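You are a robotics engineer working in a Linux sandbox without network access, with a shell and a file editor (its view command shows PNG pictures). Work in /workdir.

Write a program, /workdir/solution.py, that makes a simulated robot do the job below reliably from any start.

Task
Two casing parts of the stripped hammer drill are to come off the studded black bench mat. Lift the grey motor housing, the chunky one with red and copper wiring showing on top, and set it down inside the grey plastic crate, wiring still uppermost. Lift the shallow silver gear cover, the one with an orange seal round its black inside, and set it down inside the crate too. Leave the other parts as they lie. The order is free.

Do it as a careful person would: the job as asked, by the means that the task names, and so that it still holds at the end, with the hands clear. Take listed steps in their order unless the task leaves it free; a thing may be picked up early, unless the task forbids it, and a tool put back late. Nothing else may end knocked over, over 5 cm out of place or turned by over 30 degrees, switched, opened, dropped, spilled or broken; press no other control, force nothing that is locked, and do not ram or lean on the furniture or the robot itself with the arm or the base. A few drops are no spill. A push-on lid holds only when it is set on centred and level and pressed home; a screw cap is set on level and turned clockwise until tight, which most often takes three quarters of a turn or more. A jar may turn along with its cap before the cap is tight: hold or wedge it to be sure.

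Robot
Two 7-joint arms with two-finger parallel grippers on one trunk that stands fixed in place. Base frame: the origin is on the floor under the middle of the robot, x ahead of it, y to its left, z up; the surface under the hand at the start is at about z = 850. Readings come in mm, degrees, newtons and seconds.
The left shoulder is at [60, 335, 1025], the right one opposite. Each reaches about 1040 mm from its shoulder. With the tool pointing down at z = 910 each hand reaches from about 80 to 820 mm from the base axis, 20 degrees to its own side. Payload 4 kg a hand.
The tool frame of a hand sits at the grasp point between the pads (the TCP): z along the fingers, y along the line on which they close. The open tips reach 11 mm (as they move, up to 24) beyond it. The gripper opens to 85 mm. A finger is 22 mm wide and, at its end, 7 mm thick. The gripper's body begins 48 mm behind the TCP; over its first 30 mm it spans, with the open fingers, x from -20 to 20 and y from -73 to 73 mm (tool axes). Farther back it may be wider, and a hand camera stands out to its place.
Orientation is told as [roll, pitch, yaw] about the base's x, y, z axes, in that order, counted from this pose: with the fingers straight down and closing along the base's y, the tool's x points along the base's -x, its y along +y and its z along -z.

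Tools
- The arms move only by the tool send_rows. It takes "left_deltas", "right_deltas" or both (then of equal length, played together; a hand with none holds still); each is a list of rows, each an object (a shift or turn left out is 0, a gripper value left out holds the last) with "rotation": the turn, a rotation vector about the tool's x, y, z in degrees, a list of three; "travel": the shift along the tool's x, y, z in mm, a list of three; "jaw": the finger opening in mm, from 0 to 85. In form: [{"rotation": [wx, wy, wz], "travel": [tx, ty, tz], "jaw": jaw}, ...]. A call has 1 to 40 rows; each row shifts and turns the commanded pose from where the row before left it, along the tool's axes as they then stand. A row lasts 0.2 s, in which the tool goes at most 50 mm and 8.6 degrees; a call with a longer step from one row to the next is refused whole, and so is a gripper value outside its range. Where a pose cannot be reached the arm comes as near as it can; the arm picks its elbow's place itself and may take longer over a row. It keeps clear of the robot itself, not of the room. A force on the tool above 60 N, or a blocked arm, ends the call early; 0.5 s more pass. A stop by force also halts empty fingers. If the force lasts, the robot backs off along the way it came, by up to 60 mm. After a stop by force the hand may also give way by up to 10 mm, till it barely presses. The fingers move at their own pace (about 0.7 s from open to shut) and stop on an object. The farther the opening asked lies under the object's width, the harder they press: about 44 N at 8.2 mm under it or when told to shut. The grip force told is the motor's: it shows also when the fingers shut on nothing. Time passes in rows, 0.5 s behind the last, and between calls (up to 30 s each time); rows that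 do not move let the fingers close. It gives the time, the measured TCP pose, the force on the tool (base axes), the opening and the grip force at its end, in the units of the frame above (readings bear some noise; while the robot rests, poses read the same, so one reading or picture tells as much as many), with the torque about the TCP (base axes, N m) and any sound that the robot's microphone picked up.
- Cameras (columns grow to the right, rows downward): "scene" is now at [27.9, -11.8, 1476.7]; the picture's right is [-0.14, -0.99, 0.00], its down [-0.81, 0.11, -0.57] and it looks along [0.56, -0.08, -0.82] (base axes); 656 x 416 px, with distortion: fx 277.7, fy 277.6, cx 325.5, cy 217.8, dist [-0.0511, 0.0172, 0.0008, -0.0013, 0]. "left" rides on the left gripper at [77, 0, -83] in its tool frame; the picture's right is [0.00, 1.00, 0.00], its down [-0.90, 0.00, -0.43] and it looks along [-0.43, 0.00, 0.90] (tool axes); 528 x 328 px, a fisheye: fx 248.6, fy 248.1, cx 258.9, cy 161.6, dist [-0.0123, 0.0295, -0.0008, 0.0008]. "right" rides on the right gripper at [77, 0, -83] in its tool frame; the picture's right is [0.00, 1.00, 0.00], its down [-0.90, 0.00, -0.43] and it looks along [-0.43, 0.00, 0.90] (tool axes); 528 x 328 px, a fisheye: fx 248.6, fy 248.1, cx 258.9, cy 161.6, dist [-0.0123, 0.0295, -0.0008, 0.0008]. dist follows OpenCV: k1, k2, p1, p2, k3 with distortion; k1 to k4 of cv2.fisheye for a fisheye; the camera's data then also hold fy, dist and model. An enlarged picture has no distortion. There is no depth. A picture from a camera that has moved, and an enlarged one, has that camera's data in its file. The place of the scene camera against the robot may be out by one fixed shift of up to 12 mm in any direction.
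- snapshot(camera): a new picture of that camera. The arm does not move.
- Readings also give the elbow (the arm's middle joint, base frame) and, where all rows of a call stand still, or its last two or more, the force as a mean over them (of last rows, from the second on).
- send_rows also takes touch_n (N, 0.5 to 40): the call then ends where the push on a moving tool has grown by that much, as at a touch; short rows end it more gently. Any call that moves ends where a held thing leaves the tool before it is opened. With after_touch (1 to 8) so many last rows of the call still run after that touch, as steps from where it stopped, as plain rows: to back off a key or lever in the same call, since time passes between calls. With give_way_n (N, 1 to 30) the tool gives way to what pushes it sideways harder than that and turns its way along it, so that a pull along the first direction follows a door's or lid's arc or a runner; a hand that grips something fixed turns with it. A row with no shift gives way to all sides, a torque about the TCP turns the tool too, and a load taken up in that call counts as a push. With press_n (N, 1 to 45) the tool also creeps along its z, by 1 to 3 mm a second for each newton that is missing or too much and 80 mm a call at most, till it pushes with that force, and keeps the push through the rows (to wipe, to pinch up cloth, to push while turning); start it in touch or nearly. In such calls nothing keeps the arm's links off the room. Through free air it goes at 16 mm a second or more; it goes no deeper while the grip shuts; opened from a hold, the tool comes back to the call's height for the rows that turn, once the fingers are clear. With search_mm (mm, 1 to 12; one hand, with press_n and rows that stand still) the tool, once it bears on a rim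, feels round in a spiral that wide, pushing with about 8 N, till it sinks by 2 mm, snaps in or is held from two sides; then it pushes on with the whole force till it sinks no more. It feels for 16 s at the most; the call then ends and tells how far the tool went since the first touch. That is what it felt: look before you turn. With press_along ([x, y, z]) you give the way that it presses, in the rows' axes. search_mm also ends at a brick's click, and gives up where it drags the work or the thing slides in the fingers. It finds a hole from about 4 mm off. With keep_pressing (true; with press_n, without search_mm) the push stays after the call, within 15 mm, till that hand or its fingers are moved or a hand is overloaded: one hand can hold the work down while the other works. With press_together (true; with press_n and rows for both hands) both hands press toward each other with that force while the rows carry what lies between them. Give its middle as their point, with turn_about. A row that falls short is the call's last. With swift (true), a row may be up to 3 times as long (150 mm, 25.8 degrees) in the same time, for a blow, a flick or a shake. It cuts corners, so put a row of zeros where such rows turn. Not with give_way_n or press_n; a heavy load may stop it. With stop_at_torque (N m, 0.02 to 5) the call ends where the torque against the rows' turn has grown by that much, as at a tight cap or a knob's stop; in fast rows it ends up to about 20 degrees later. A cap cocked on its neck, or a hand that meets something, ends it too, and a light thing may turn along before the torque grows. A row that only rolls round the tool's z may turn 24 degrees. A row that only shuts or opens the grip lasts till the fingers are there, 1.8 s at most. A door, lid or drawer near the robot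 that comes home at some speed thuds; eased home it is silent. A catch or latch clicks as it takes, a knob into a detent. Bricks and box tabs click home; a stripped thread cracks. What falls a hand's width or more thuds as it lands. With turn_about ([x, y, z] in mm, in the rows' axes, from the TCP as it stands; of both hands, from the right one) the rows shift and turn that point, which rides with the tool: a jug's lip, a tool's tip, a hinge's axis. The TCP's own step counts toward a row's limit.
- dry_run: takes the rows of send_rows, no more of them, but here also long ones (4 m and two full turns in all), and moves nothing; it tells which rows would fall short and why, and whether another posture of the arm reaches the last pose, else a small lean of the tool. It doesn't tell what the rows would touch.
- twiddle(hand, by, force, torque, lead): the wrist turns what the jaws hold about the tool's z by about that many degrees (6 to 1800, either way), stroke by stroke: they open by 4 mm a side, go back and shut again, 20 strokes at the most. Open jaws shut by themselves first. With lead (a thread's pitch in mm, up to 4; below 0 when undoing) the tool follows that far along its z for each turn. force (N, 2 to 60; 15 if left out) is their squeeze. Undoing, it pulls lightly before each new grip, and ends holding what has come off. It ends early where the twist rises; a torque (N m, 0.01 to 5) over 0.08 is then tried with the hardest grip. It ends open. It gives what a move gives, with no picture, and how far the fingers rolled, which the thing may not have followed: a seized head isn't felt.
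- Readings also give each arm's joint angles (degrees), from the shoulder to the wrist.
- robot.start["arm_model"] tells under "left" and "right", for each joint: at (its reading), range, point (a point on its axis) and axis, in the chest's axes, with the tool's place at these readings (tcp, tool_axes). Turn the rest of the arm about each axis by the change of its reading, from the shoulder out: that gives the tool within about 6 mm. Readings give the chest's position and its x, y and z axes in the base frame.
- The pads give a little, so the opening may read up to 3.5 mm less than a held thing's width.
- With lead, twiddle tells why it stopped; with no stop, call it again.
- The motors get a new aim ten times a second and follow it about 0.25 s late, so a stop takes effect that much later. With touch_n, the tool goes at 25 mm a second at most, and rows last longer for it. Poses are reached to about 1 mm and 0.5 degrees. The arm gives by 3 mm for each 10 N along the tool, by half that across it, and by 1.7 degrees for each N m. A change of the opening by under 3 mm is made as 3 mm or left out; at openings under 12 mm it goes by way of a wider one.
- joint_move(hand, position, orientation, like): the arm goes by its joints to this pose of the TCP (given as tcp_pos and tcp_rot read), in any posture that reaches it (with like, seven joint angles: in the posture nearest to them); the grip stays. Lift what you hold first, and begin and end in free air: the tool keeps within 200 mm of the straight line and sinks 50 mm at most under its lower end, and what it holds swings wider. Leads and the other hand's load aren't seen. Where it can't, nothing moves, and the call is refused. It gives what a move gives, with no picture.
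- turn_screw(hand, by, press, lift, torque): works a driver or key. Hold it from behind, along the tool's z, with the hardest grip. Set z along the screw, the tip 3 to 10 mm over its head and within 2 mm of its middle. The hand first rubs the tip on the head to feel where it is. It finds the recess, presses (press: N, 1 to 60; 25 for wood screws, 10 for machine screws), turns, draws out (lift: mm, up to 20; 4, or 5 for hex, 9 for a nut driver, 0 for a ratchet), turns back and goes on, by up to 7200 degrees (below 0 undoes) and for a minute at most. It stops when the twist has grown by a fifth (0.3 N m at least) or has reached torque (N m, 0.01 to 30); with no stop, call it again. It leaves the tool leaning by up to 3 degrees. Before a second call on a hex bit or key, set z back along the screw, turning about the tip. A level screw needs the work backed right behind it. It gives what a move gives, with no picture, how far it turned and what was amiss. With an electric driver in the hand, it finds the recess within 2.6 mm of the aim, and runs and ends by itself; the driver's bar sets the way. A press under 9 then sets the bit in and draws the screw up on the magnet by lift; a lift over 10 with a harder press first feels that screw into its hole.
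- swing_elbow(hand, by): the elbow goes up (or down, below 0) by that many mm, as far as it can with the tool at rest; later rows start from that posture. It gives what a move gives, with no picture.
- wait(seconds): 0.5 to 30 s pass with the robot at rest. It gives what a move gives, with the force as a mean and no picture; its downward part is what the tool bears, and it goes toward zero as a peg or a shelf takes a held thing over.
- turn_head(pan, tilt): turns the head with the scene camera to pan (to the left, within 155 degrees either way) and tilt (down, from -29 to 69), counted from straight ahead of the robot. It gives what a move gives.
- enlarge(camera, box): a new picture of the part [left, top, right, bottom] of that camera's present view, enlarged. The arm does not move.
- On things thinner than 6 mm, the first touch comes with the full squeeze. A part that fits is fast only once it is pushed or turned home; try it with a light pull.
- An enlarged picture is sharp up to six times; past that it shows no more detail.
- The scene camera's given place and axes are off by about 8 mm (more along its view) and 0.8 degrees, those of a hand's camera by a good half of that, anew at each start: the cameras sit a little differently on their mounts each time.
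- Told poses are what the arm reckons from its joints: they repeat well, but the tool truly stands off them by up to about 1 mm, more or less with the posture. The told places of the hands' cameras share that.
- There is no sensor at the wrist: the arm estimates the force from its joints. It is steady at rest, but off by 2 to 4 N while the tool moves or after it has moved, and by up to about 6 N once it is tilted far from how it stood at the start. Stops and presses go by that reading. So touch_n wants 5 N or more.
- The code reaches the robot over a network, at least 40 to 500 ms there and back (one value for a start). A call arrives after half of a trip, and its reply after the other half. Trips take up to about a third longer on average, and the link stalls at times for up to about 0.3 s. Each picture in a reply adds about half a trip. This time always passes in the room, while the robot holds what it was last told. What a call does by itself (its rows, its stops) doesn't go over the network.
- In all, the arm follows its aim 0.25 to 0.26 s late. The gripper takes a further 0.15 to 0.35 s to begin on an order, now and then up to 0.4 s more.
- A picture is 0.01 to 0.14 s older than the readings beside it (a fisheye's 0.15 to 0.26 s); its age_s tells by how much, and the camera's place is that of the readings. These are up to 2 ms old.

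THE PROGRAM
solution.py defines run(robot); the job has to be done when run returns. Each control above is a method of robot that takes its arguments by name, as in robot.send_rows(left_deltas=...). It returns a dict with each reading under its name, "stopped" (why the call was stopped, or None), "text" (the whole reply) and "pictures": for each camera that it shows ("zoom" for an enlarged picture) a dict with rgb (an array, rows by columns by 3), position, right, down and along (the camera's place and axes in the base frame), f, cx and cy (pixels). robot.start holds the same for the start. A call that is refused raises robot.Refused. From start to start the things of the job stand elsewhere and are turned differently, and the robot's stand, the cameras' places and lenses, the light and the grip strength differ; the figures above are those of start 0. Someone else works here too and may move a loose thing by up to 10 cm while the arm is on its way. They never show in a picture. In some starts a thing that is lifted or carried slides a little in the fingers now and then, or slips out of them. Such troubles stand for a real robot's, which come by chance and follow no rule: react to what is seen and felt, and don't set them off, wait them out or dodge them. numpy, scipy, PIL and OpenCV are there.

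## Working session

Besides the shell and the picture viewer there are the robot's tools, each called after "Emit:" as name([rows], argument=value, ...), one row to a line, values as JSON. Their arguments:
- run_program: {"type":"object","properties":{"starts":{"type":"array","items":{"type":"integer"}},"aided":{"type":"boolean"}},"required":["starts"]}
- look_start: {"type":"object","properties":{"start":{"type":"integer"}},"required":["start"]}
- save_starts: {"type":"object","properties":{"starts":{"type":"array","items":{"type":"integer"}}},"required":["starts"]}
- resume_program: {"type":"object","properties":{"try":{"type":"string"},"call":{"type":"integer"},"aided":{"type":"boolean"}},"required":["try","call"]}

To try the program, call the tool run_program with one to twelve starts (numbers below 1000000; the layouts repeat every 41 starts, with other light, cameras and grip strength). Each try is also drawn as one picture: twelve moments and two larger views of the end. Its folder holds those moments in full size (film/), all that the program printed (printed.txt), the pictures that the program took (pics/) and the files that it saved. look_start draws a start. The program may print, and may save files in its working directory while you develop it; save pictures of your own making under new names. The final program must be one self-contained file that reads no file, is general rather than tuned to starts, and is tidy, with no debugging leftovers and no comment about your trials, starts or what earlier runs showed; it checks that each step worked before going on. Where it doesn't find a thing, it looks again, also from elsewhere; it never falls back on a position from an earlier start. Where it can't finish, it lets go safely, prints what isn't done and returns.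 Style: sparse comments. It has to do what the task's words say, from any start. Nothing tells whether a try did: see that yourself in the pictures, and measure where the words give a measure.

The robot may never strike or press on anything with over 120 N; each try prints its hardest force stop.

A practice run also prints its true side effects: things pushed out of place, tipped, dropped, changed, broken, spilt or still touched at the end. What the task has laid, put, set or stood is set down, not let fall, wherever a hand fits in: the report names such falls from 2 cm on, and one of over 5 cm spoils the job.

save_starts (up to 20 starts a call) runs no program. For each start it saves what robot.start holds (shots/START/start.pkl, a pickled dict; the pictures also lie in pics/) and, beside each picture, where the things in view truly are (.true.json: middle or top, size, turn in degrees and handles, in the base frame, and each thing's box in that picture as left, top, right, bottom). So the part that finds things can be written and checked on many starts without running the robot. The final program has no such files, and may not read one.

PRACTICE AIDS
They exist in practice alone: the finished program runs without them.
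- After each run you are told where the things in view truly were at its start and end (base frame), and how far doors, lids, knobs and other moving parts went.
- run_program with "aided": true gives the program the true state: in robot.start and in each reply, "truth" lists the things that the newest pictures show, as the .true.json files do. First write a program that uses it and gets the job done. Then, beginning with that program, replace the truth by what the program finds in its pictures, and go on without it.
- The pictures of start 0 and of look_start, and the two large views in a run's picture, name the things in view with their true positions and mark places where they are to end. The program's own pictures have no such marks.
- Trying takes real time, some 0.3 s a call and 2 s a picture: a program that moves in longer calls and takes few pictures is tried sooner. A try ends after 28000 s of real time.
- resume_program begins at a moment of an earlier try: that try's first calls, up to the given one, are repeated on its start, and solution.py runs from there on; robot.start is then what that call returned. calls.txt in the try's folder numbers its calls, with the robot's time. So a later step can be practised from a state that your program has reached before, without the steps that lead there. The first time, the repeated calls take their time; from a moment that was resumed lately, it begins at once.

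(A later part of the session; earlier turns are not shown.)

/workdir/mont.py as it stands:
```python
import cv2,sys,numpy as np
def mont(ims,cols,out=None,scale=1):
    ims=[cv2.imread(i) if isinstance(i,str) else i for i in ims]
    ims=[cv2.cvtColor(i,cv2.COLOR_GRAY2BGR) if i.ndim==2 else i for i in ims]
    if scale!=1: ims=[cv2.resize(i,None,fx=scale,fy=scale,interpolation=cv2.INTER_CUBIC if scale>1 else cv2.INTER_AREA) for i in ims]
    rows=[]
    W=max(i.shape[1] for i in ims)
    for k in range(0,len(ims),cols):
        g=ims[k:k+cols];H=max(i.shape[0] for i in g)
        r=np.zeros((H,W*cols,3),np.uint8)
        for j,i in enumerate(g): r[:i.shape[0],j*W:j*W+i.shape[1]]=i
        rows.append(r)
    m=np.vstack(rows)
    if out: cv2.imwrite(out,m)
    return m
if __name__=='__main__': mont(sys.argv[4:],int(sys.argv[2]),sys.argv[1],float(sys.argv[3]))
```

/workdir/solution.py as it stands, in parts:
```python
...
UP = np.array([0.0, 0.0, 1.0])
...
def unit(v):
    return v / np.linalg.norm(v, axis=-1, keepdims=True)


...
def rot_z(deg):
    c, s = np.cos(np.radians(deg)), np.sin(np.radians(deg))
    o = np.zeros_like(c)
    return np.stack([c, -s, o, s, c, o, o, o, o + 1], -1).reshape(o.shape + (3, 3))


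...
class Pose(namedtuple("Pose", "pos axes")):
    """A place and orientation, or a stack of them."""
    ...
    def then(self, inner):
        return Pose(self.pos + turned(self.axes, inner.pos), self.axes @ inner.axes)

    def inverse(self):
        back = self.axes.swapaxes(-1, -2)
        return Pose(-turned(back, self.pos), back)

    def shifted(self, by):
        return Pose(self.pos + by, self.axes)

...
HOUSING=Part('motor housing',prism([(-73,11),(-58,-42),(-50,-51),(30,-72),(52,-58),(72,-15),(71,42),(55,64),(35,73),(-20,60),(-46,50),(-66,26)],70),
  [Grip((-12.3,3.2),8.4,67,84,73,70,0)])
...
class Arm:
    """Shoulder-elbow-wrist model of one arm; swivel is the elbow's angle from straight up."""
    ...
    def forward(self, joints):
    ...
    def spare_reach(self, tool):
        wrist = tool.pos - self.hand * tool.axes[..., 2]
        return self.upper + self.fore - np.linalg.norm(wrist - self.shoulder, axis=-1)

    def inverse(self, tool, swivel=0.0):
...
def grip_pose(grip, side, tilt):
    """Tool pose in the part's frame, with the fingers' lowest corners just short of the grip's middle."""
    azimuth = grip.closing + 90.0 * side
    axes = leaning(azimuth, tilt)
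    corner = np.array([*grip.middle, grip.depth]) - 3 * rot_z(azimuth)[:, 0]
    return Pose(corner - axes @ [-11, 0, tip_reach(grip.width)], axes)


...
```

Emit:
run_program(starts=[24,11], aided=true)

```text
start 24: the program crashed; ended at 28 s after 9 calls; force stops 0; side effects: none; picture: runs/007_start24/film.png
truly, at the start (base frame, mm): motor housing middle [872.0, 186.0, 894.0], turned -90.0 degrees; parts crate top [513.0, -391.0, 862.0], turned 15.0 degrees; gear cover middle [954.0, -136.0, 865.0], turned -97.0 degrees; hammer cord middle [630.0, 426.0, 862.0]; finished-work crate middle [513.0, -391.0, 935.0], turned 15.0 degrees; small digital scale tare button middle [439.0, 635.0, 759.0], slid to -0.0 (shut 0.0, open 2.0); small digital scale middle [525.0, 690.0, 749.0], turned -90.0 degrees; cord clamp middle [704.0, 380.0, 853.0], turned -90.0 degrees; hammer plug middle [587.0, 265.0, 866.0], turned -60.0 degrees; 27 mm case screw middle [752.0, 345.0, 854.0], turned 81.0 degrees; oval bearing flange middle [789.0, 359.0, 856.0], turned -90.0 degrees; wired suppressor middle [815.0, 395.0, 857.0], turned -90.0 degrees; glued pad of job cards middle [480.0, 870.0, 744.0], turned -90.0 degrees; long hex bolt middle [768.0, 283.0, 856.0], turned -116.0 degrees
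truly, at the end (base frame, mm): motor housing middle [872.0, 186.0, 894.0], turned -90.0 degrees; parts crate top [513.0, -391.0, 862.0], turned 15.0 degrees; gear cover middle [954.0, -136.0, 865.0], turned -97.0 degrees; press ram middle [740.0, -620.0, 1042.0], slid to 0.0 (shut 0.0, open 32.0); press lever middle [807.0, -670.0, 1176.0], turned to -0.0 degrees (shut 0.0, open 140.0); nail brush middle [935.0, -490.0, 867.0], turned 0.0 degrees; ball bearing started in its seat middle [575.0, -700.0, 872.0], slid to 0.0 (shut 0.0, open 6.0); motor end shield middle [575.0, -700.0, 860.0], turned -90.0 degrees; sponge middle [1000.0, -580.0, 866.0]; finished-work crate middle [513.0, -391.0, 935.0], turned 15.0 degrees; bit case lid middle [969.0, -370.0, 870.0], turned to -0.0 degrees (shut 0.0, open 170.0); degreaser spray trigger middle [1110.0, -620.0, 1030.0], turned to -0.0 degrees (shut 0.0, open 20.0); green bit case middle [970.0, -370.0, 858.0], turned 94.0 degrees; face gear middle [455.0, -660.0, 857.0], turned -90.0 degrees; degreaser spray middle [1110.0, -650.0, 962.0], turned -90.0 degrees
truly, parts that move: small digital scale tare button slides from 0 (shut) to 2 (open) mm: -0 at the start, -0 to -0 on the way, -0 at the end; press ram slides from 0 (shut) to 32 (open) mm: 0 at the start, 0 to 0 on the way, 0 at the end; press lever turns from 0 (shut) to 140 (open) degrees: -0 at the start, -0 to -0 on the way, -0 at the end; bit case lid turns from 0 (shut) to 170 (open) degrees: -0 at the start, -0 to -0 on the way, -0 at the end; degreaser spray trigger turns from 0 (shut) to 20 (open) degrees: -0 at the start, -0 to -0 on the way, -0 at the end; armature tester switch turns from -9 (shut) to 9 (open) degrees: -9 at the start, -9 to -9 on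 the way, -9 at the end; ball bearing started in its seat slides from 0 (shut) to 6 (open) mm: 0 at the start, 0 to 0 on the way, 0 at the end
1.3 send_rows left [475.3, 558.1, 1169.6] [0.1, -0.1, 0.0] F [0.6, 0.1, 1.2] [-0.22, 0.22, 0.01] w 85.2 0.0 q [-8, 25, 39, 55, -16, 104, -139]  
9.4 joint_move left [286.1, 753.6, 1215.1] [-0.1, 14.9, -118.0] F [2.0, -0.7, 3.3] [-0.16, 0.48, 0.05] w 85.2 0.0 q [-62, 13, 1, 62, 0, 90, 0]  
10.6 send_rows right [389.9, -243.3, 1170.5] [0.1, -0.2, -0.1] F [-2.7, -1.1, -0.5] [0.09, -0.4, -0.05] w 85.2 0.0 q [-46, 21, -89, 78, 21, 100, 141]  
18.6 joint_move right [285.2, -753.7, 1215.1] [0.1, 15.0, 118.3] F [-1.7, -0.6, -0.7] [0.0, -0.19, 0.07] w 85.2 0.0 q [-63, 13, -1, 62, 0, 90, 0]  
20.2 snapshot scene [('motor', [872.0, 186.0, 894.0], -90.0, 0), ('gear ', [954.0, -136.0, 865.0], -97.0, 0)]
20.2 enlarge zoom [('motor', [872.0, 186.0, 894.0], -90.0, 0), ('gear ', [954.0, -136.0, 865.0], -97.0, 0)]
20.2 enlarge zoom [('motor', [872.0, 186.0, 894.0], -90.0, 0), ('gear ', [954.0, -136.0, 865.0], -97.0, 0)]
pick Grip(middle=(59, 0), closing=-5.0, width=15, opening=44, depth=17.5, touch=15.6, cost=2) 40.0 0.0 13.6
27.4 joint_move right [777.5, -515.7, 1071.3] [18.9, 30.9, 157.4] F [0.9, 6.0, 4.3] [-0.37, 0.04, -0.24] w 85.6 0.1 q [-4, 46, 0, 43, 30, 70, -29] stopped (right hand): the arm was blocked; the commanded pose is now the measured one 
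Traceback (most recent call last):
  File "solution.py", line 451, in run
    try: run2(robot)
         ~~~~^^^^^^^
  File "solution.py", line 469, in run2
    rig.travel(h,view,pk.swivel,crate)
    ~~~~~~~~~~^^^^^^^^^^^^^^^^^^^^^^^^
  File "solution.py", line 420, in travel
    self.swing(hand, arm.forward(stop)[2], stop)
    ~~~~~~~~~~^^^^^^^^^^^^^^^^^^^^^^^^^^^^^^^^^^
  File "solution.py", line 414, in swing
    raise Trouble(stopped)
<run_path>.Trouble: stopped (right hand): the arm was blocked; the commanded pose is now the measured one

start 11: the program ran to its end; ended at 148 s after 99 calls; force stops 0; side effects: none; picture: runs/007_start11/film.png
truly, at the start (base frame, mm): motor housing middle [822.0, 186.0, 894.0], turned -90.0 degrees; parts crate top [344.0, -362.0, 862.0], turned -176.0 degrees; gear cover middle [884.0, -133.0, 865.0], turned 71.0 degrees; crank gear in the case middle [564.0, 106.0, 917.0], turned to -0.0 degrees (shut 0.0, open 360.0); finished-work crate middle [344.0, -362.0, 935.0], turned -176.0 degrees; hammer gear case middle [620.0, 6.0, 894.0], turned -67.0 degrees; hammer armature middle [646.0, 159.0, 893.0], turned to -0.0 degrees (shut 0.0, open 360.0); hammer plug middle [537.0, 265.0, 866.0], turned -60.0 degrees; flange screw middle [742.0, 44.0, 856.0], turned 94.0 degrees; flange screw middle [767.0, 13.0, 856.0], turned 178.0 degrees; flange screw middle [791.0, 86.0, 856.0], turned -150.0 degrees; long hex bolt middle [718.0, 283.0, 856.0], turned -116.0 degrees; press ram middle [690.0, -620.0, 1042.0], slid to 0.0 (shut 0.0, open 32.0); ribbed clamp block middle [759.0, 277.0, 858.0], turned -90.0 degrees; face gear middle [405.0, -660.0, 857.0], turned -90.0 degrees; 27 mm case screw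 middle [702.0, 345.0, 854.0], turned 81.0 degrees
truly, at the end (base frame, mm): motor housing middle [273.0, -348.0, 906.0], turned 174.0 degrees; parts crate top [344.0, -362.0, 862.0], turned -176.0 degrees; gear cover middle [445.0, -374.0, 877.0], turned 94.0 degrees; scorched armature middle [320.0, -850.0, 871.0], turned -90.0 degrees; new armature middle [395.0, -850.0, 871.0], turned -90.0 degrees; grease brush middle [245.0, -870.0, 858.0], turned -90.0 degrees; face gear middle [405.0, -660.0, 857.0], turned -90.0 degrees; ball bearing started in its seat middle [525.0, -700.0, 872.0], slid to 0.0 (shut 0.0, open 6.0); motor end shield middle [525.0, -700.0, 860.0], turned -90.0 degrees; fuse test key middle [521.0, -906.0, 880.0], slid to -0.0 (shut 0.0, open 2.0)
truly, parts that move: crank gear in the case turns from 0 (shut) to 360 (open) degrees: -0 at the start, -0 to -0 on the way, -0 at the end; hammer armature turns from 0 (shut) to 360 (open) degrees: -0 at the start, -0 to -0 on the way, -0 at the end; press ram slides from 0 (shut) to 32 (open) mm: 0 at the start, 0 to 0 on the way, 0 at the end; ball bearing started in its seat slides from 0 (shut) to 6 (open) mm: 0 at the start, 0 to 0 on the way, 0 at the end; fuse test key slides from 0 (shut) to 2 (open) mm: -0 at the start, -0 to -0 on the way, -0 at the end; bit case lid turns from 0 (shut) to 170 (open) degrees: -0 at the start, -0 to -0 on the way, -0 at the end; press lever turns from 0 (shut) to 140 (open) degrees: -0 at the start, -0 to -0 on the way, -0 at the end; sander switch slides from 0 (shut) to 7 (open) mm: 0 at the start, 0 to 0 on the way, 0 at the end
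.0, 221.1, 974.1] [-0.1, 24.5, -169.6] F [-0.1, -0.9, -10.8] [0.15, -0.11, 0.08] w 67.1 29.7 q [12, 49, 1, 50, 10, 59, -26]  
124.3 snapshot left [('motor', [802.0, 211.0, 924.0], -88.0, 8), ('gear ', [445.0, -374.0, 877.0], 94.0, 0)]
127.4 send_rows left [767.3, 227.0, 1154.2] [-0.1, 25.1, -169.8] F [-1.0, -0.2, -10.2] [0.23, -0.29, 0.17] w 67.1 29.3 q [12, 45, 1, 24, 9, 88, -21]  
127.4 snapshot left [('motor', [772.0, 217.0, 1104.0], -88.0, 11), ('gear ', [445.0, -374.0, 877.0], 94.0, 0)]
spot 29.778032554866826 29.778032554866826 40.0 298
130.7 joint_move left [283.1, -352.3, 1154.1] [-0.3, 25.5, 92.1] F [-0.6, 0.7, -12.0] [-0.19, -0.45, 0.29] w 67.1 29.4 q [60, 49, -46, 24, 32, 88, 9]  
130.7 snapshot left [('motor', [272.0, -356.0, 1104.0], 174.0, 12), ('gear ', [445.0, -374.0, 877.0], 94.0, 0), ('finis', [344.0, -362.0, 935.0], -176.0, 0)]
130.7 snapshot scene [('motor', [273.0, -355.0, 1105.0], 174.0, 12), ('gear ', [445.0, -374.0, 877.0], 94.0, 0), ('finis', [344.0, -362.0, 935.0], -176.0, 0)]
134.2 send_rows left [283.2, -347.8, 971.5] [-0.5, 24.7, 92.6] F [-1.4, 0.1, -10.7] [-0.08, -0.36, 0.2] w 67.1 29.9 q [50, 50, -44, 61, 34, 56, -1]  
134.2 snapshot left [('motor', [273.0, -351.0, 921.0], 175.0, 11), ('gear ', [445.0, -374.0, 877.0], 94.0, 0), ('finis', [344.0, -362.0, 935.0], -176.0, 0)]
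136.6 send_rows left [283.6, -349.1, 958.9] [-0.1, 24.6, 92.3] F [-0.7, -0.2, -9.5] [0.04, -0.33, 0.22] w 67.1 29.4 q [50, 51, -44, 62, 34, 55, -1] stopped in row 8 (left hand): the force on the tool changed by as much as was asked; the commanded pose now lies on the row's line, as far along as the tool got 
136.6 snapshot left [('motor', [273.0, -347.0, 909.0], 174.0, 2), ('gear ', [445.0, -374.0, 877.0], 94.0, 0), ('finis', [344.0, -362.0, 935.0], -176.0, 0)]
138.8 send_rows left [282.7, -349.4, 959.3] [-0.2, 24.8, 92.3] F [-1.8, -1.0, 1.6] [0.27, -0.23, 0.18] w 84.4 0.1 q [50, 50, -44, 62, 34, 54, -1]  
141.2 send_rows left [283.6, -349.6, 1153.8] [-0.2, 25.1, 92.3] F [-1.3, -2.0, 0.3] [0.2, -0.36, 0.16] w 84.4 0.2 q [60, 48, -44, 24, 30, 88, 9]  
141.2 snapshot left [('motor', [273.0, -348.0, 906.0], 174.0, 0), ('gear ', [445.0, -374.0, 877.0], 94.0, 0), ('finis', [344.0, -362.0, 935.0], -176.0, 0)]
147.7 joint_move left [285.3, 753.3, 1214.5] [0.0, 14.9, -118.0] F [-0.2, 1.5, 0.0] [-0.14, -0.03, 0.0] w 84.8 0.0 q [-60, 13, 3, 62, -1, 90, 1]  
147.7 snapshot scene [('motor', [273.0, -348.0, 906.0], 174.0, 0), ('gear ', [445.0, -374.0, 877.0], 94.0, 0)]
```

```bash
cd /workdir; cat runs/007*/printed.txt
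```

```text
1.0 send_rows left [540.5, 55.3, 1169.5] [-0.1, 0.0, 0.0] F [-0.5, 0.5, 0.6] [-0.06, -0.25, 0.01] w 85.1 0.0 q [26, 40, -16, 26, 11, 114, 147]  
9.1 joint_move left [286.0, 753.4, 1215.0] [-0.1, 14.9, -118.2] F [1.7, -0.7, 1.3] [0.14, 0.18, 0.03] w 85.1 0.0 q [-59, 13, 4, 62, -1, 90, 1]  
10.2 send_rows right [433.4, -327.9, 1170.2] [0.1, -0.1, 0.0] F [-2.1, -2.1, -1.1] [0.3, -0.23, 0.0] w 85.1 0.1 q [-50, 32, -96, 73, 34, 107, 144]  
18.2 joint_move right [285.1, -754.2, 1214.8] [-0.1, 15.0, 117.9] F [-2.0, 0.6, 0.0] [0.06, -0.3, -0.02] w 85.1 0.1 q [-62, 13, 1, 62, 0, 90, 0]  
19.4 snapshot scene [('motor', [822.0, 186.0, 894.0], -90.0, 0), ('gear ', [884.0, -133.0, 865.0], 71.0, 0)]
19.4 enlarge zoom [('motor', [822.0, 186.0, 894.0], -90.0, 0), ('gear ', [884.0, -133.0, 865.0], 71.0, 0)]
19.4 enlarge zoom [('motor', [822.0, 186.0, 894.0], -90.0, 0), ('gear ', [884.0, -133.0, 865.0], 71.0, 0)]
pick Grip(middle=(-31, 12), closing=146.0, width=7, opening=30, depth=17.5, touch=15.6, cost=0) 52.0 0.0 6.0
25.9 joint_move left [820.2, -103.0, 984.4] [-0.2, 51.9, 127.0] F [-1.7, 0.2, -0.6] [-0.08, -0.26, 0.17] w 85.1 0.0 q [22, 57, 1, 47, -45, 37, 59]  
25.9 snapshot left [('motor', [822.0, 186.0, 894.0], -90.0, 0), ('gear ', [884.0, -133.0, 865.0], 71.0, 0)]
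27.5 joint_move left [821.0, -101.8, 933.7] [-0.1, 51.9, 127.1] F [-1.2, -1.9, 2.0] [0.22, -0.15, 0.41] w 85.1 0.0 q [22, 60, 1, 51, -52, 33, 68]  
27.5 snapshot left [('motor', [822.0, 186.0, 894.0], -90.0, 0), ('gear ', [884.0, -133.0, 865.0], 71.0, 0)]
27.5 enlarge zoom [('motor', [822.0, 186.0, 894.0], -90.0, 0), ('gear ', [884.0, -133.0, 865.0], 71.0, 0)]
29.6 send_rows left [844.0, -135.9, 902.3] [0.4, 52.1, 127.0] F [-0.3, -0.3, 2.0] [0.21, -0.12, 0.06] w 30.4 0.1 q [24, 68, 4, 38, -50, 36, 61]  
29.6 snapshot left [('motor', [822.0, 186.0, 894.0], -90.0, 0), ('gear ', [884.0, -133.0, 865.0], 71.0, 0)]
33.2 send_rows left [856.7, -150.1, 889.5] [-0.3, 51.9, 126.9] F [-0.4, 0.5, 3.9] [-0.03, -0.16, -0.09] w 30.4 0.0 q [25, 73, 7, 30, -48, 38, 56] stopped in row 15 (left hand): the force on the tool changed by as much as was asked; the commanded pose now lies on the row's line, as far along as the tool got 
corner [-31.3656319   10.71047498  16.55730327]
34.8 send_rows left [852.5, -146.5, 891.5] [0.2, 52.2, 127.2] F [-2.1, -1.0, 1.9] [0.29, -0.33, 0.24] w 30.4 0.0 q [25, 71, 6, 33, -49, 36, 58]  
37.0 send_rows left [852.8, -146.4, 891.8] [-0.3, 52.2, 126.7] F [-2.3, -1.3, 3.0] [0.39, -0.45, 0.18] w 5.6 29.4 q [25, 71, 5, 33, -49, 36, 58]  
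37.0 snapshot left [('motor', [822.0, 186.0, 894.0], -90.0, 0), ('gear ', [883.0, -134.0, 866.0], 71.0, 0)]
38.5 send_rows left [852.7, -145.5, 919.9] [0.5, 51.8, 127.3] F [-0.6, 1.1, -0.1] [0.01, -0.03, -0.16] w 5.2 27.3 q [25, 70, 7, 30, -47, 40, 54]  
38.5 snapshot left [('motor', [822.0, 186.0, 894.0], -90.0, 0), ('gear ', [882.0, -134.0, 889.0], 70.0, 8)]
40.9 send_rows left [821.2, -132.0, 1099.4] [0.1, 51.8, 127.1] F [0.1, -1.0, -3.6] [-0.09, -0.23, 0.16] w 5.2 28.0 q [26, 59, 12, 23, -40, 56, 39]  
40.9 snapshot left [('motor', [822.0, 186.0, 894.0], -90.0, 0), ('gear ', [851.0, -120.0, 1070.0], 70.0, 8)]
spot 24.0 24.0 40.0 90
44.8 joint_move left [701.8, -248.5, 1101.2] [0.1, 51.7, 134.8] F [-1.6, 1.0, -2.6] [-0.15, -0.32, 0.1] w 5.2 28.0 q [35, 48, -16, 46, 13, 35, -2]  
48.1 joint_move left [566.9, -337.9, 1101.4] [0.0, 52.1, 141.9] F [-0.7, -0.1, -0.9] [0.26, 0.06, 0.14] w 5.2 28.0 q [47, 47, -30, 51, 59, 45, -49]  
50.0 joint_move left [422.1, -398.4, 1101.6] [-0.1, 52.5, 150.1] F [0.8, -0.9, -1.4] [0.02, 0.24, 0.06] w 5.2 28.1 q [62, 53, -44, 45, 82, 68, -71]  
50.0 snapshot left [('motor', [822.0, 186.0, 894.0], -90.0, 0), ('gear ', [444.0, -376.0, 1071.0], 93.0, 8), ('finis', [344.0, -362.0, 935.0], -176.0, 0)]
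50.0 snapshot scene [('motor', [822.0, 186.0, 894.0], -90.0, 0), ('gear ', [444.0, -376.0, 1071.0], 93.0, 8), ('finis', [344.0, -362.0, 935.0], -176.0, 0)]
52.6 send_rows left [420.9, -397.3, 918.7] [-0.7, 52.0, 149.1] F [1.1, 1.3, 1.2] [-0.06, 0.33, -0.17] w 5.2 28.1 q [61, 61, -36, 62, 93, 57, -95]  
52.6 snapshot left [('motor', [822.0, 186.0, 894.0], -90.0, 0), ('gear ', [443.0, -375.0, 888.0], 93.0, 8), ('finis', [344.0, -362.0, 935.0], -176.0, 0)]
55.5 send_rows left [422.5, -398.1, 904.1] [-0.9, 52.4, 149.3] F [0.1, -1.4, 4.4] [0.13, 0.2, 0.11] w 5.6 29.0 q [62, 62, -35, 62, 94, 56, -97] stopped in row 11 (left hand): the force on the tool changed by as much as was asked; the commanded pose now lies on the row's line, as far along as the tool got 
55.5 snapshot left [('motor', [822.0, 186.0, 894.0], -90.0, 0), ('gear ', [445.0, -375.0, 878.0], 94.0, 0), ('finis', [344.0, -362.0, 935.0], -176.0, 0)]
56.9 send_rows left [422.9, -397.8, 904.0] [-0.1, 52.2, 149.9] F [-1.1, 0.3, 2.3] [0.02, 0.09, 0.13] w 30.1 0.0 q [61, 62, -35, 62, 94, 56, -97]  
59.3 send_rows left [422.4, -398.4, 1101.9] [-0.1, 52.1, 149.9] F [0.7, 0.7, -1.6] [-0.28, -0.26, -0.25] w 30.1 0.0 q [63, 53, -42, 44, 80, 68, -70]  
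59.3 snapshot left [('motor', [822.0, 186.0, 894.0], -90.0, 0), ('gear ', [445.0, -374.0, 877.0], 94.0, 0), ('finis', [344.0, -362.0, 935.0], -176.0, 0)]
66.0 joint_move left [285.1, 753.9, 1214.9] [0.1, 15.1, -118.2] F [0.7, 0.2, 0.8] [-0.03, 0.01, 0.07] w 30.1 0.1 q [-60, 13, 3, 62, -1, 90, 1]  
66.0 snapshot scene [('motor', [822.0, 186.0, 894.0], -90.0, 0), ('gear ', [445.0, -374.0, 877.0], 94.0, 0)]
pick Grip(middle=(-12.3, 3.2), closing=8.4, width=67, opening=84, depth=73, touch=70, cost=0) 25.0 0.0 27.6
71.5 joint_move left [795.4, 193.8, 1056.1] [-0.2, 24.8, -171.7] F [-1.3, -0.5, 0.5] [0.01, -0.27, 0.17] w 30.1 0.0 q [14, 48, 0, 36, 10, 73, -24]  
71.5 snapshot left [('motor', [822.0, 186.0, 894.0], -90.0, 0), ('gear ', [445.0, -374.0, 877.0], 94.0, 0)]
73.5 joint_move left [795.4, 193.6, 1007.0] [-0.1, 24.9, -171.6] F [0.2, -0.2, 0.2] [-0.04, -0.12, 0.05] w 30.1 0.0 q [14, 48, 0, 45, 10, 64, -25]  
73.5 snapshot left [('motor', [822.0, 186.0, 894.0], -90.0, 0), ('gear ', [445.0, -374.0, 877.0], 94.0, 0)]
73.5 enlarge zoom [('motor', [822.0, 186.0, 894.0], -90.0, 0), ('gear ', [445.0, -374.0, 877.0], 94.0, 0)]
75.0 send_rows left [817.7, 197.7, 959.5] [0.0, 25.1, -171.6] F [0.3, -0.6, 2.2] [-0.03, 0.05, -0.08] w 84.4 0.1 q [14, 53, 0, 45, 10, 60, -25]  
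75.0 snapshot left [('motor', [822.0, 186.0, 894.0], -90.0, 0), ('gear ', [445.0, -374.0, 877.0], 94.0, 0)]
79.5 send_rows left [830.2, 198.7, 935.9] [0.6, 25.2, -171.6] F [0.6, 3.3, 2.1] [-0.4, 0.02, -0.19] w 84.8 0.1 q [13, 55, 0, 44, 10, 58, -25] stopped in row 17 (left hand): the force on the tool changed by as much as was asked; the commanded pose now lies on the row's line, as far along as the tool got 
corner [-11.83676605   3.17112519  70.90526048]
80.3 send_rows left [823.4, 198.5, 941.5] [-0.4, 24.7, -171.7] F [-0.8, 0.8, 0.3] [-0.16, -0.23, -0.23] w 84.4 0.2 q [14, 55, 1, 44, 10, 59, -25]  
82.2 send_rows left [823.6, 196.3, 943.3] [-0.3, 24.8, -171.8] F [-0.3, -0.6, -0.1] [-0.39, -0.13, -0.4] w 67.1 29.7 q [14, 54, 1, 44, 10, 59, -25]  
82.2 snapshot left [('motor', [822.0, 185.0, 894.0], -90.0, 0), ('gear ', [445.0, -374.0, 877.0], 94.0, 0)]
84.3 send_rows left [824.1, 202.1, 943.7] [-0.8, 23.1, -171.7] F [-1.8, 2.3, -5.2] [-0.46, -0.09, -0.24] w 67.1 29.7 q [13, 56, 0, 40, 10, 63, -24] stopped in row 4 (left hand): the arm was blocked; the commanded pose is now the measured one 
84.3 snapshot left [('motor', [822.0, 192.0, 894.0], -90.0, 0), ('gear ', [445.0, -374.0, 877.0], 94.0, 0)]
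84.3 snapshot left [('motor', [822.0, 192.0, 894.0], -90.0, 0), ('gear ', [445.0, -374.0, 877.0], 94.0, 0)]
LOST
87.3 send_rows left [765.5, 210.2, 1154.9] [-0.4, 25.0, -171.6] F [-0.4, 1.5, 0.3] [-0.34, -0.39, -0.05] w 85.1 0.0 q [14, 46, 1, 22, 9, 89, -20]  
87.3 snapshot left [('motor', [819.0, 192.0, 894.0], -89.0, 0), ('gear ', [445.0, -374.0, 877.0], 94.0, 0)]
87.3 snapshot scene [('motor', [819.0, 192.0, 894.0], -89.0, 0), ('gear ', [445.0, -374.0, 877.0], 94.0, 0)]
pick Grip(middle=(-12.3, 3.2), closing=8.4, width=67, opening=84, depth=73, touch=70, cost=0) 25.0 0.0 27.6
90.1 joint_move left [792.5, 199.4, 1056.0] [0.1, 25.0, -170.8] F [-1.2, -1.0, -0.5] [0.05, -0.21, 0.12] w 85.1 0.0 q [14, 47, 1, 38, 9, 72, -24]  
90.1 snapshot left [('motor', [819.0, 192.0, 894.0], -89.0, 0), ('gear ', [445.0, -374.0, 877.0], 94.0, 0)]
92.2 joint_move left [792.4, 199.9, 1006.9] [0.2, 25.0, -170.8] F [-0.2, 0.1, -0.2] [-0.08, -0.12, -0.06] w 85.1 0.0 q [14, 47, 1, 47, 9, 63, -26]  
92.2 snapshot left [('motor', [819.0, 192.0, 894.0], -89.0, 0), ('gear ', [445.0, -374.0, 877.0], 94.0, 0)]
92.2 enlarge zoom [('motor', [819.0, 192.0, 894.0], -89.0, 0), ('gear ', [445.0, -374.0, 877.0], 94.0, 0)]
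93.8 send_rows left [814.5, 203.3, 959.7] [-0.4, 25.1, -170.5] F [0.1, 0.3, 0.6] [-0.32, -0.18, 0.09] w 85.1 0.0 q [14, 52, 2, 46, 10, 59, -26]  
93.8 snapshot left [('motor', [819.0, 192.0, 894.0], -89.0, 0), ('gear ', [445.0, -374.0, 877.0], 94.0, 0)]
97.9 send_rows left [825.6, 204.3, 936.0] [0.3, 24.8, -170.8] F [-1.1, -0.5, 0.9] [-0.06, -0.15, 0.04] w 85.1 0.1 q [13, 55, 1, 45, 9, 58, -25] stopped in row 17 (left hand): the force on the tool changed by as much as was asked; the commanded pose now lies on the row's line, as far along as the tool got 
corner [-11.38144043   1.66999708  71.04081208]
99.5 send_rows left [821.8, 204.9, 944.2] [-0.2, 25.0, -170.4] F [0.0, 1.1, 2.6] [-0.31, 0.06, 0.02] w 85.1 0.0 q [14, 54, 2, 45, 9, 58, -26]  
101.2 send_rows left [821.9, 203.6, 944.5] [0.0, 25.0, -170.4] F [1.1, -2.4, 0.9] [-0.12, -0.02, -0.01] w 67.1 29.5 q [14, 54, 2, 45, 9, 58, -26]  
101.2 snapshot left [('motor', [819.0, 192.0, 894.0], -89.0, 0), ('gear ', [445.0, -374.0, 877.0], 94.0, 0)]
102.8 send_rows left [820.0, 205.7, 951.3] [-1.1, 23.5, -171.0] F [-1.1, 0.4, -9.2] [0.06, -0.18, -0.23] w 67.1 29.6 q [14, 55, 2, 41, 9, 63, -25]  
102.8 snapshot left [('motor', [819.0, 196.0, 900.0], -89.0, 4), ('gear ', [445.0, -374.0, 877.0], 94.0, 0)]
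104.7 send_rows left [793.2, 212.2, 956.8] [-3.0, 17.7, -171.6] F [-1.3, 0.6, -8.7] [0.15, -0.38, -0.08] w 67.1 29.2 q [13, 55, 2, 38, 8, 72, -23] stopped in row 6 (left hand): the arm was blocked; the commanded pose is now the measured one 
104.7 snapshot left [('motor', [792.0, 204.0, 905.0], -89.0, 8), ('gear ', [445.0, -374.0, 877.0], 94.0, 0)]
LOST
107.1 send_rows left [768.8, 216.0, 1154.4] [-0.1, 25.2, -170.7] F [-1.3, -2.0, 0.4] [0.15, -0.42, 0.13] w 85.1 0.0 q [14, 46, 2, 22, 8, 88, -20]  
107.1 snapshot left [('motor', [796.0, 208.0, 894.0], -88.0, 0), ('gear ', [445.0, -374.0, 877.0], 94.0, 0)]
107.1 snapshot scene [('motor', [796.0, 208.0, 894.0], -88.0, 0), ('gear ', [445.0, -374.0, 877.0], 94.0, 0)]
pick Grip(middle=(-12.3, 3.2), closing=8.4, width=67, opening=84, depth=73, touch=70, cost=0) 25.0 0.0 27.6
111.1 joint_move left [769.7, 215.6, 1056.3] [-0.2, 25.0, -169.7] F [-1.3, 0.5, -1.1] [-0.2, -0.44, 0.01] w 85.1 0.1 q [13, 42, 0, 48, 10, 68, -26]  
111.1 snapshot left [('motor', [796.0, 208.0, 894.0], -88.0, 0), ('gear ', [445.0, -374.0, 877.0], 94.0, 0)]
113.3 joint_move left [769.4, 215.3, 1006.3] [-0.2, 25.0, -169.7] F [0.0, 1.9, 0.1] [-0.35, -0.07, 0.03] w 85.1 0.1 q [14, 43, 1, 56, 11, 59, -27]  
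113.3 snapshot left [('motor', [796.0, 208.0, 894.0], -88.0, 0), ('gear ', [445.0, -374.0, 877.0], 94.0, 0)]
113.3 enlarge zoom [('motor', [796.0, 208.0, 894.0], -88.0, 0), ('gear ', [445.0, -374.0, 877.0], 94.0, 0)]
114.8 send_rows left [791.3, 218.6, 959.8] [0.3, 25.1, -169.5] F [0.1, 1.2, 2.4] [-0.28, 0.0, -0.18] w 85.1 0.0 q [13, 47, 1, 55, 11, 54, -27]  
114.8 snapshot left [('motor', [796.0, 208.0, 894.0], -88.0, 0), ('gear ', [445.0, -374.0, 877.0], 94.0, 0)]
119.1 send_rows left [802.5, 221.0, 936.2] [0.1, 24.8, -169.6] F [-1.8, -0.5, 2.0] [-0.12, -0.15, 0.03] w 85.1 0.1 q [12, 50, 1, 54, 10, 53, -27] stopped in row 17 (left hand): the force on the tool changed by as much as was asked; the commanded pose now lies on the row's line, as far along as the tool got 
corner [-11.98514612   1.80314698  71.24068602]
120.1 send_rows left [798.3, 220.3, 943.1] [-0.1, 24.9, -169.6] F [-0.8, -0.3, 1.0] [-0.08, -0.15, -0.1] w 85.1 0.0 q [13, 49, 1, 54, 11, 54, -27]  
121.8 send_rows left [798.2, 218.8, 944.3] [-0.3, 25.1, -169.7] F [-1.1, 1.9, 2.8] [-0.54, -0.15, -0.01] w 67.1 29.7 q [13, 49, 1, 54, 11, 54, -27]  
121.8 snapshot left [('motor', [796.0, 208.0, 894.0], -88.0, 0), ('gear ', [445.0, -374.0, 877.0], 94.0, 0)]
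124.3 send_rows left [799.0, 221.1, 974.1] [-0.1, 24.5, -169.6] F [-0.1, -0.9, -10.8] [0.15, -0.11, 0.08] w 67.1 29.7 q [12, 49, 1, 50, 10, 59, -26]  
124.3 snapshot left [('motor', [802.0, 211.0, 924.0], -88.0, 8), ('gear ', [445.0, -374.0, 877.0], 94.0, 0)]
127.4 send_rows left [767.3, 227.0, 1154.2] [-0.1, 25.1, -169.8] F [-1.0, -0.2, -10.2] [0.23, -0.29, 0.17] w 67.1 29.3 q [12, 45, 1, 24, 9, 88, -21]  
127.4 snapshot left [('motor', [772.0, 217.0, 1104.0], -88.0, 11), ('gear ', [445.0, -374.0, 877.0], 94.0, 0)]
spot 29.778032554866826 29.778032554866826 40.0 298
130.7 joint_move left [283.1, -352.3, 1154.1] [-0.3, 25.5, 92.1] F [-0.6, 0.7, -12.0] [-0.19, -0.45, 0.29] w 67.1 29.4 q [60, 49, -46, 24, 32, 88, 9]  
130.7 snapshot left [('motor', [272.0, -356.0, 1104.0], 174.0, 12), ('gear ', [445.0, -374.0, 877.0], 94.0, 0), ('finis', [344.0, -362.0, 935.0], -176.0, 0)]
130.7 snapshot scene [('motor', [273.0, -355.0, 1105.0], 174.0, 12), ('gear ', [445.0, -374.0, 877.0], 94.0, 0), ('finis', [344.0, -362.0, 935.0], -176.0, 0)]
134.2 send_rows left [283.2, -347.8, 971.5] [-0.5, 24.7, 92.6] F [-1.4, 0.1, -10.7] [-0.08, -0.36, 0.2] w 67.1 29.9 q [50, 50, -44, 61, 34, 56, -1]  
134.2 snapshot left [('motor', [273.0, -351.0, 921.0], 175.0, 11), ('gear ', [445.0, -374.0, 877.0], 94.0, 0), ('finis', [344.0, -362.0, 935.0], -176.0, 0)]
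136.6 send_rows left [283.6, -349.1, 958.9] [-0.1, 24.6, 92.3] F [-0.7, -0.2, -9.5] [0.04, -0.33, 0.22] w 67.1 29.4 q [50, 51, -44, 62, 34, 55, -1] stopped in row 8 (left hand): the force on the tool changed by as much as was asked; the commanded pose now lies on the row's line, as far along as the tool got 
136.6 snapshot left [('motor', [273.0, -347.0, 909.0], 174.0, 2), ('gear ', [445.0, -374.0, 877.0], 94.0, 0), ('finis', [344.0, -362.0, 935.0], -176.0, 0)]
138.8 send_rows left [282.7, -349.4, 959.3] [-0.2, 24.8, 92.3] F [-1.8, -1.0, 1.6] [0.27, -0.23, 0.18] w 84.4 0.1 q [50, 50, -44, 62, 34, 54, -1]  
141.2 send_rows left [283.6, -349.6, 1153.8] [-0.2, 25.1, 92.3] F [-1.3, -2.0, 0.3] [0.2, -0.36, 0.16] w 84.4 0.2 q [60, 48, -44, 24, 30, 88, 9]  
141.2 snapshot left [('motor', [273.0, -348.0, 906.0], 174.0, 0), ('gear ', [445.0, -374.0, 877.0], 94.0, 0), ('finis', [344.0, -362.0, 935.0], -176.0, 0)]
147.7 joint_move left [285.3, 753.3, 1214.5] [0.0, 14.9, -118.0] F [-0.2, 1.5, 0.0] [-0.14, -0.03, 0.0] w 84.8 0.0 q [-60, 13, 3, 62, -1, 90, 1]  
147.7 snapshot scene [('motor', [273.0, -348.0, 906.0], 174.0, 0), ('gear ', [445.0, -374.0, 877.0], 94.0, 0)]
1.3 send_rows left [475.3, 558.1, 1169.6] [0.1, -0.1, 0.0] F [0.6, 0.1, 1.2] [-0.22, 0.22, 0.01] w 85.2 0.0 q [-8, 25, 39, 55, -16, 104, -139]  
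9.4 joint_move left [286.1, 753.6, 1215.1] [-0.1, 14.9, -118.0] F [2.0, -0.7, 3.3] [-0.16, 0.48, 0.05] w 85.2 0.0 q [-62, 13, 1, 62, 0, 90, 0]  
10.6 send_rows right [389.9, -243.3, 1170.5] [0.1, -0.2, -0.1] F [-2.7, -1.1, -0.5] [0.09, -0.4, -0.05] w 85.2 0.0 q [-46, 21, -89, 78, 21, 100, 141]  
18.6 joint_move right [285.2, -753.7, 1215.1] [0.1, 15.0, 118.3] F [-1.7, -0.6, -0.7] [0.0, -0.19, 0.07] w 85.2 0.0 q [-63, 13, -1, 62, 0, 90, 0]  
20.2 snapshot scene [('motor', [872.0, 186.0, 894.0], -90.0, 0), ('gear ', [954.0, -136.0, 865.0], -97.0, 0)]
20.2 enlarge zoom [('motor', [872.0, 186.0, 894.0], -90.0, 0), ('gear ', [954.0, -136.0, 865.0], -97.0, 0)]
20.2 enlarge zoom [('motor', [872.0, 186.0, 894.0], -90.0, 0), ('gear ', [954.0, -136.0, 865.0], -97.0, 0)]
pick Grip(middle=(59, 0), closing=-5.0, width=15, opening=44, depth=17.5, touch=15.6, cost=2) 40.0 0.0 13.6
27.4 joint_move right [777.5, -515.7, 1071.3] [18.9, 30.9, 157.4] F [0.9, 6.0, 4.3] [-0.37, 0.04, -0.24] w 85.6 0.1 q [-4, 46, 0, 43, 30, 70, -29] stopped (right hand): the arm was blocked; the commanded pose is now the measured one 
Traceback (most recent call last):
  File "solution.py", line 451, in run
    try: run2(robot)
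         ~~~~^^^^^^^
  File "solution.py", line 469, in run2
    rig.travel(h,view,pk.swivel,crate)
    ~~~~~~~~~~^^^^^^^^^^^^^^^^^^^^^^^^
  File "solution.py", line 420, in travel
    self.swing(hand, arm.forward(stop)[2], stop)
    ~~~~~~~~~~^^^^^^^^^^^^^^^^^^^^^^^^^^^^^^^^^^
  File "solution.py", line 414, in swing
    raise Trouble(stopped)
<run_path>.Trouble: stopped (right hand): the arm was blocked; the commanded pose is now the measured one
```

```bash
cd /workdir; ls runs/007_start24/film; python3 mont.py v/a.png 2 1 runs/007_start24/film/0[89]* runs/007_start24/film/11* runs/007_start24/pics/*scene.png; cat > t3.py <<'E'
from solution import *
d=pickle.load(open('shots/0/start.pkl','rb'));arm=Arm(d,'left')
def tq(q,F):
    e,w,t=arm.forward(q);u=unit(e-arm.shoulder);f=unit(w-e)
    m=9.81*(2.091*u+.94*f+.316*t.axes[:,2])+F*(t.pos-arm.shoulder)/1000
    return m@rot_z(q[0]*arm.signs[0])[:,0],e[2]
for pos in [(872,136),(872,236),(822,186)]:
  p=Pose(np.array([*pos,850.]),rot_z(-90.))
  for tilt in (25.,35.,45.,55.):
    t=p.then(grip_pose(HOUSING.grips[0],1,tilt)).shifted(10*UP)
    print(pos,tilt,arm.spare_reach(t).round(),[(s,round(float(tq(arm.inverse(t,s),10.5)[0]),1),int(tq(arm.inverse(t,s),10.5)[1]),int(arm.inverse(t,s)[5])) for s in (-60,-40,0,40,60)])
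E
python3 t3.py
```

```text
00_0s.png
01_0s.png
02_9s.png
03_9s.png
04_19s.png
05_19s.png
06_21s.png
07_21s.png
08_27s.png
09_27s.png
10_28s.png
11_28s.png
(872, 136) 25.0 -9.0 [(-60, 38.4, 1143, 83), (-40, 38.4, 1143, 83), (0, 38.4, 1143, 83), (40, 38.4, 1143, 83), (60, 38.4, 1143, 83)]
(872, 136) 35.0 42.0 [(-60, 35.9, 1188, 58), (-40, 36.2, 1219, 53), (0, 36.8, 1247, 52), (40, 36.8, 1219, 62), (60, 36.8, 1188, 69)]
(872, 136) 45.0 89.0 [(-60, 33.4, 1196, 40), (-40, 34.0, 1240, 32), (0, 35.5, 1280, 34), (40, 35.3, 1240, 52), (60, 35.0, 1196, 63)]
(872, 136) 55.0 130.0 [(-60, 31.4, 1189, 24), (-40, 32.3, 1243, 14), (0, 34.6, 1290, 25), (40, 34.2, 1243, 51), (60, 33.8, 1189, 63)]
(872, 236) 25.0 11.0 [(-60, 37.4, 1175, 75), (-40, 37.4, 1191, 72), (0, 37.5, 1205, 71), (40, 37.6, 1191, 74), (60, 37.6, 1175, 78)]
(872, 236) 35.0 65.0 [(-60, 34.4, 1203, 55), (-40, 34.8, 1241, 48), (0, 35.7, 1275, 44), (40, 35.4, 1241, 56), (60, 35.2, 1203, 65)]
(872, 236) 45.0 115.0 [(-60, 32.0, 1207, 40), (-40, 32.7, 1257, 29), (0, 34.4, 1302, 25), (40, 33.7, 1257, 46), (60, 33.3, 1207, 59)]
(872, 236) 55.0 159.0 [(-60, 30.2, 1199, 27), (-40, 31.1, 1258, 13), (0, 33.5, 1309, 16), (40, 32.6, 1258, 44), (60, 32.0, 1199, 58)]
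(822, 186) 25.0 49.0 [(-60, 34.3, 1208, 69), (-40, 34.5, 1242, 63), (0, 35.1, 1271, 60), (40, 35.0, 1242, 68), (60, 34.8, 1208, 76)]
(822, 186) 35.0 102.0 [(-60, 31.5, 1221, 52), (-40, 32.0, 1268, 43), (0, 33.5, 1309, 40), (40, 33.0, 1268, 56), (60, 32.7, 1221, 67)]
(822, 186) 45.0 150.0 [(-60, 29.1, 1221, 37), (-40, 29.9, 1277, 25), (0, 32.3, 1327, 25), (40, 31.5, 1277, 50), (60, 31.1, 1221, 64)]
(822, 186) 55.0 193.0 [(-60, 27.4, 1210, 25), (-40, 28.4, 1273, 9), (0, 31.4, 1329, 21), (40, 30.6, 1273, 52), (60, 30.1, 1210, 66)]
```

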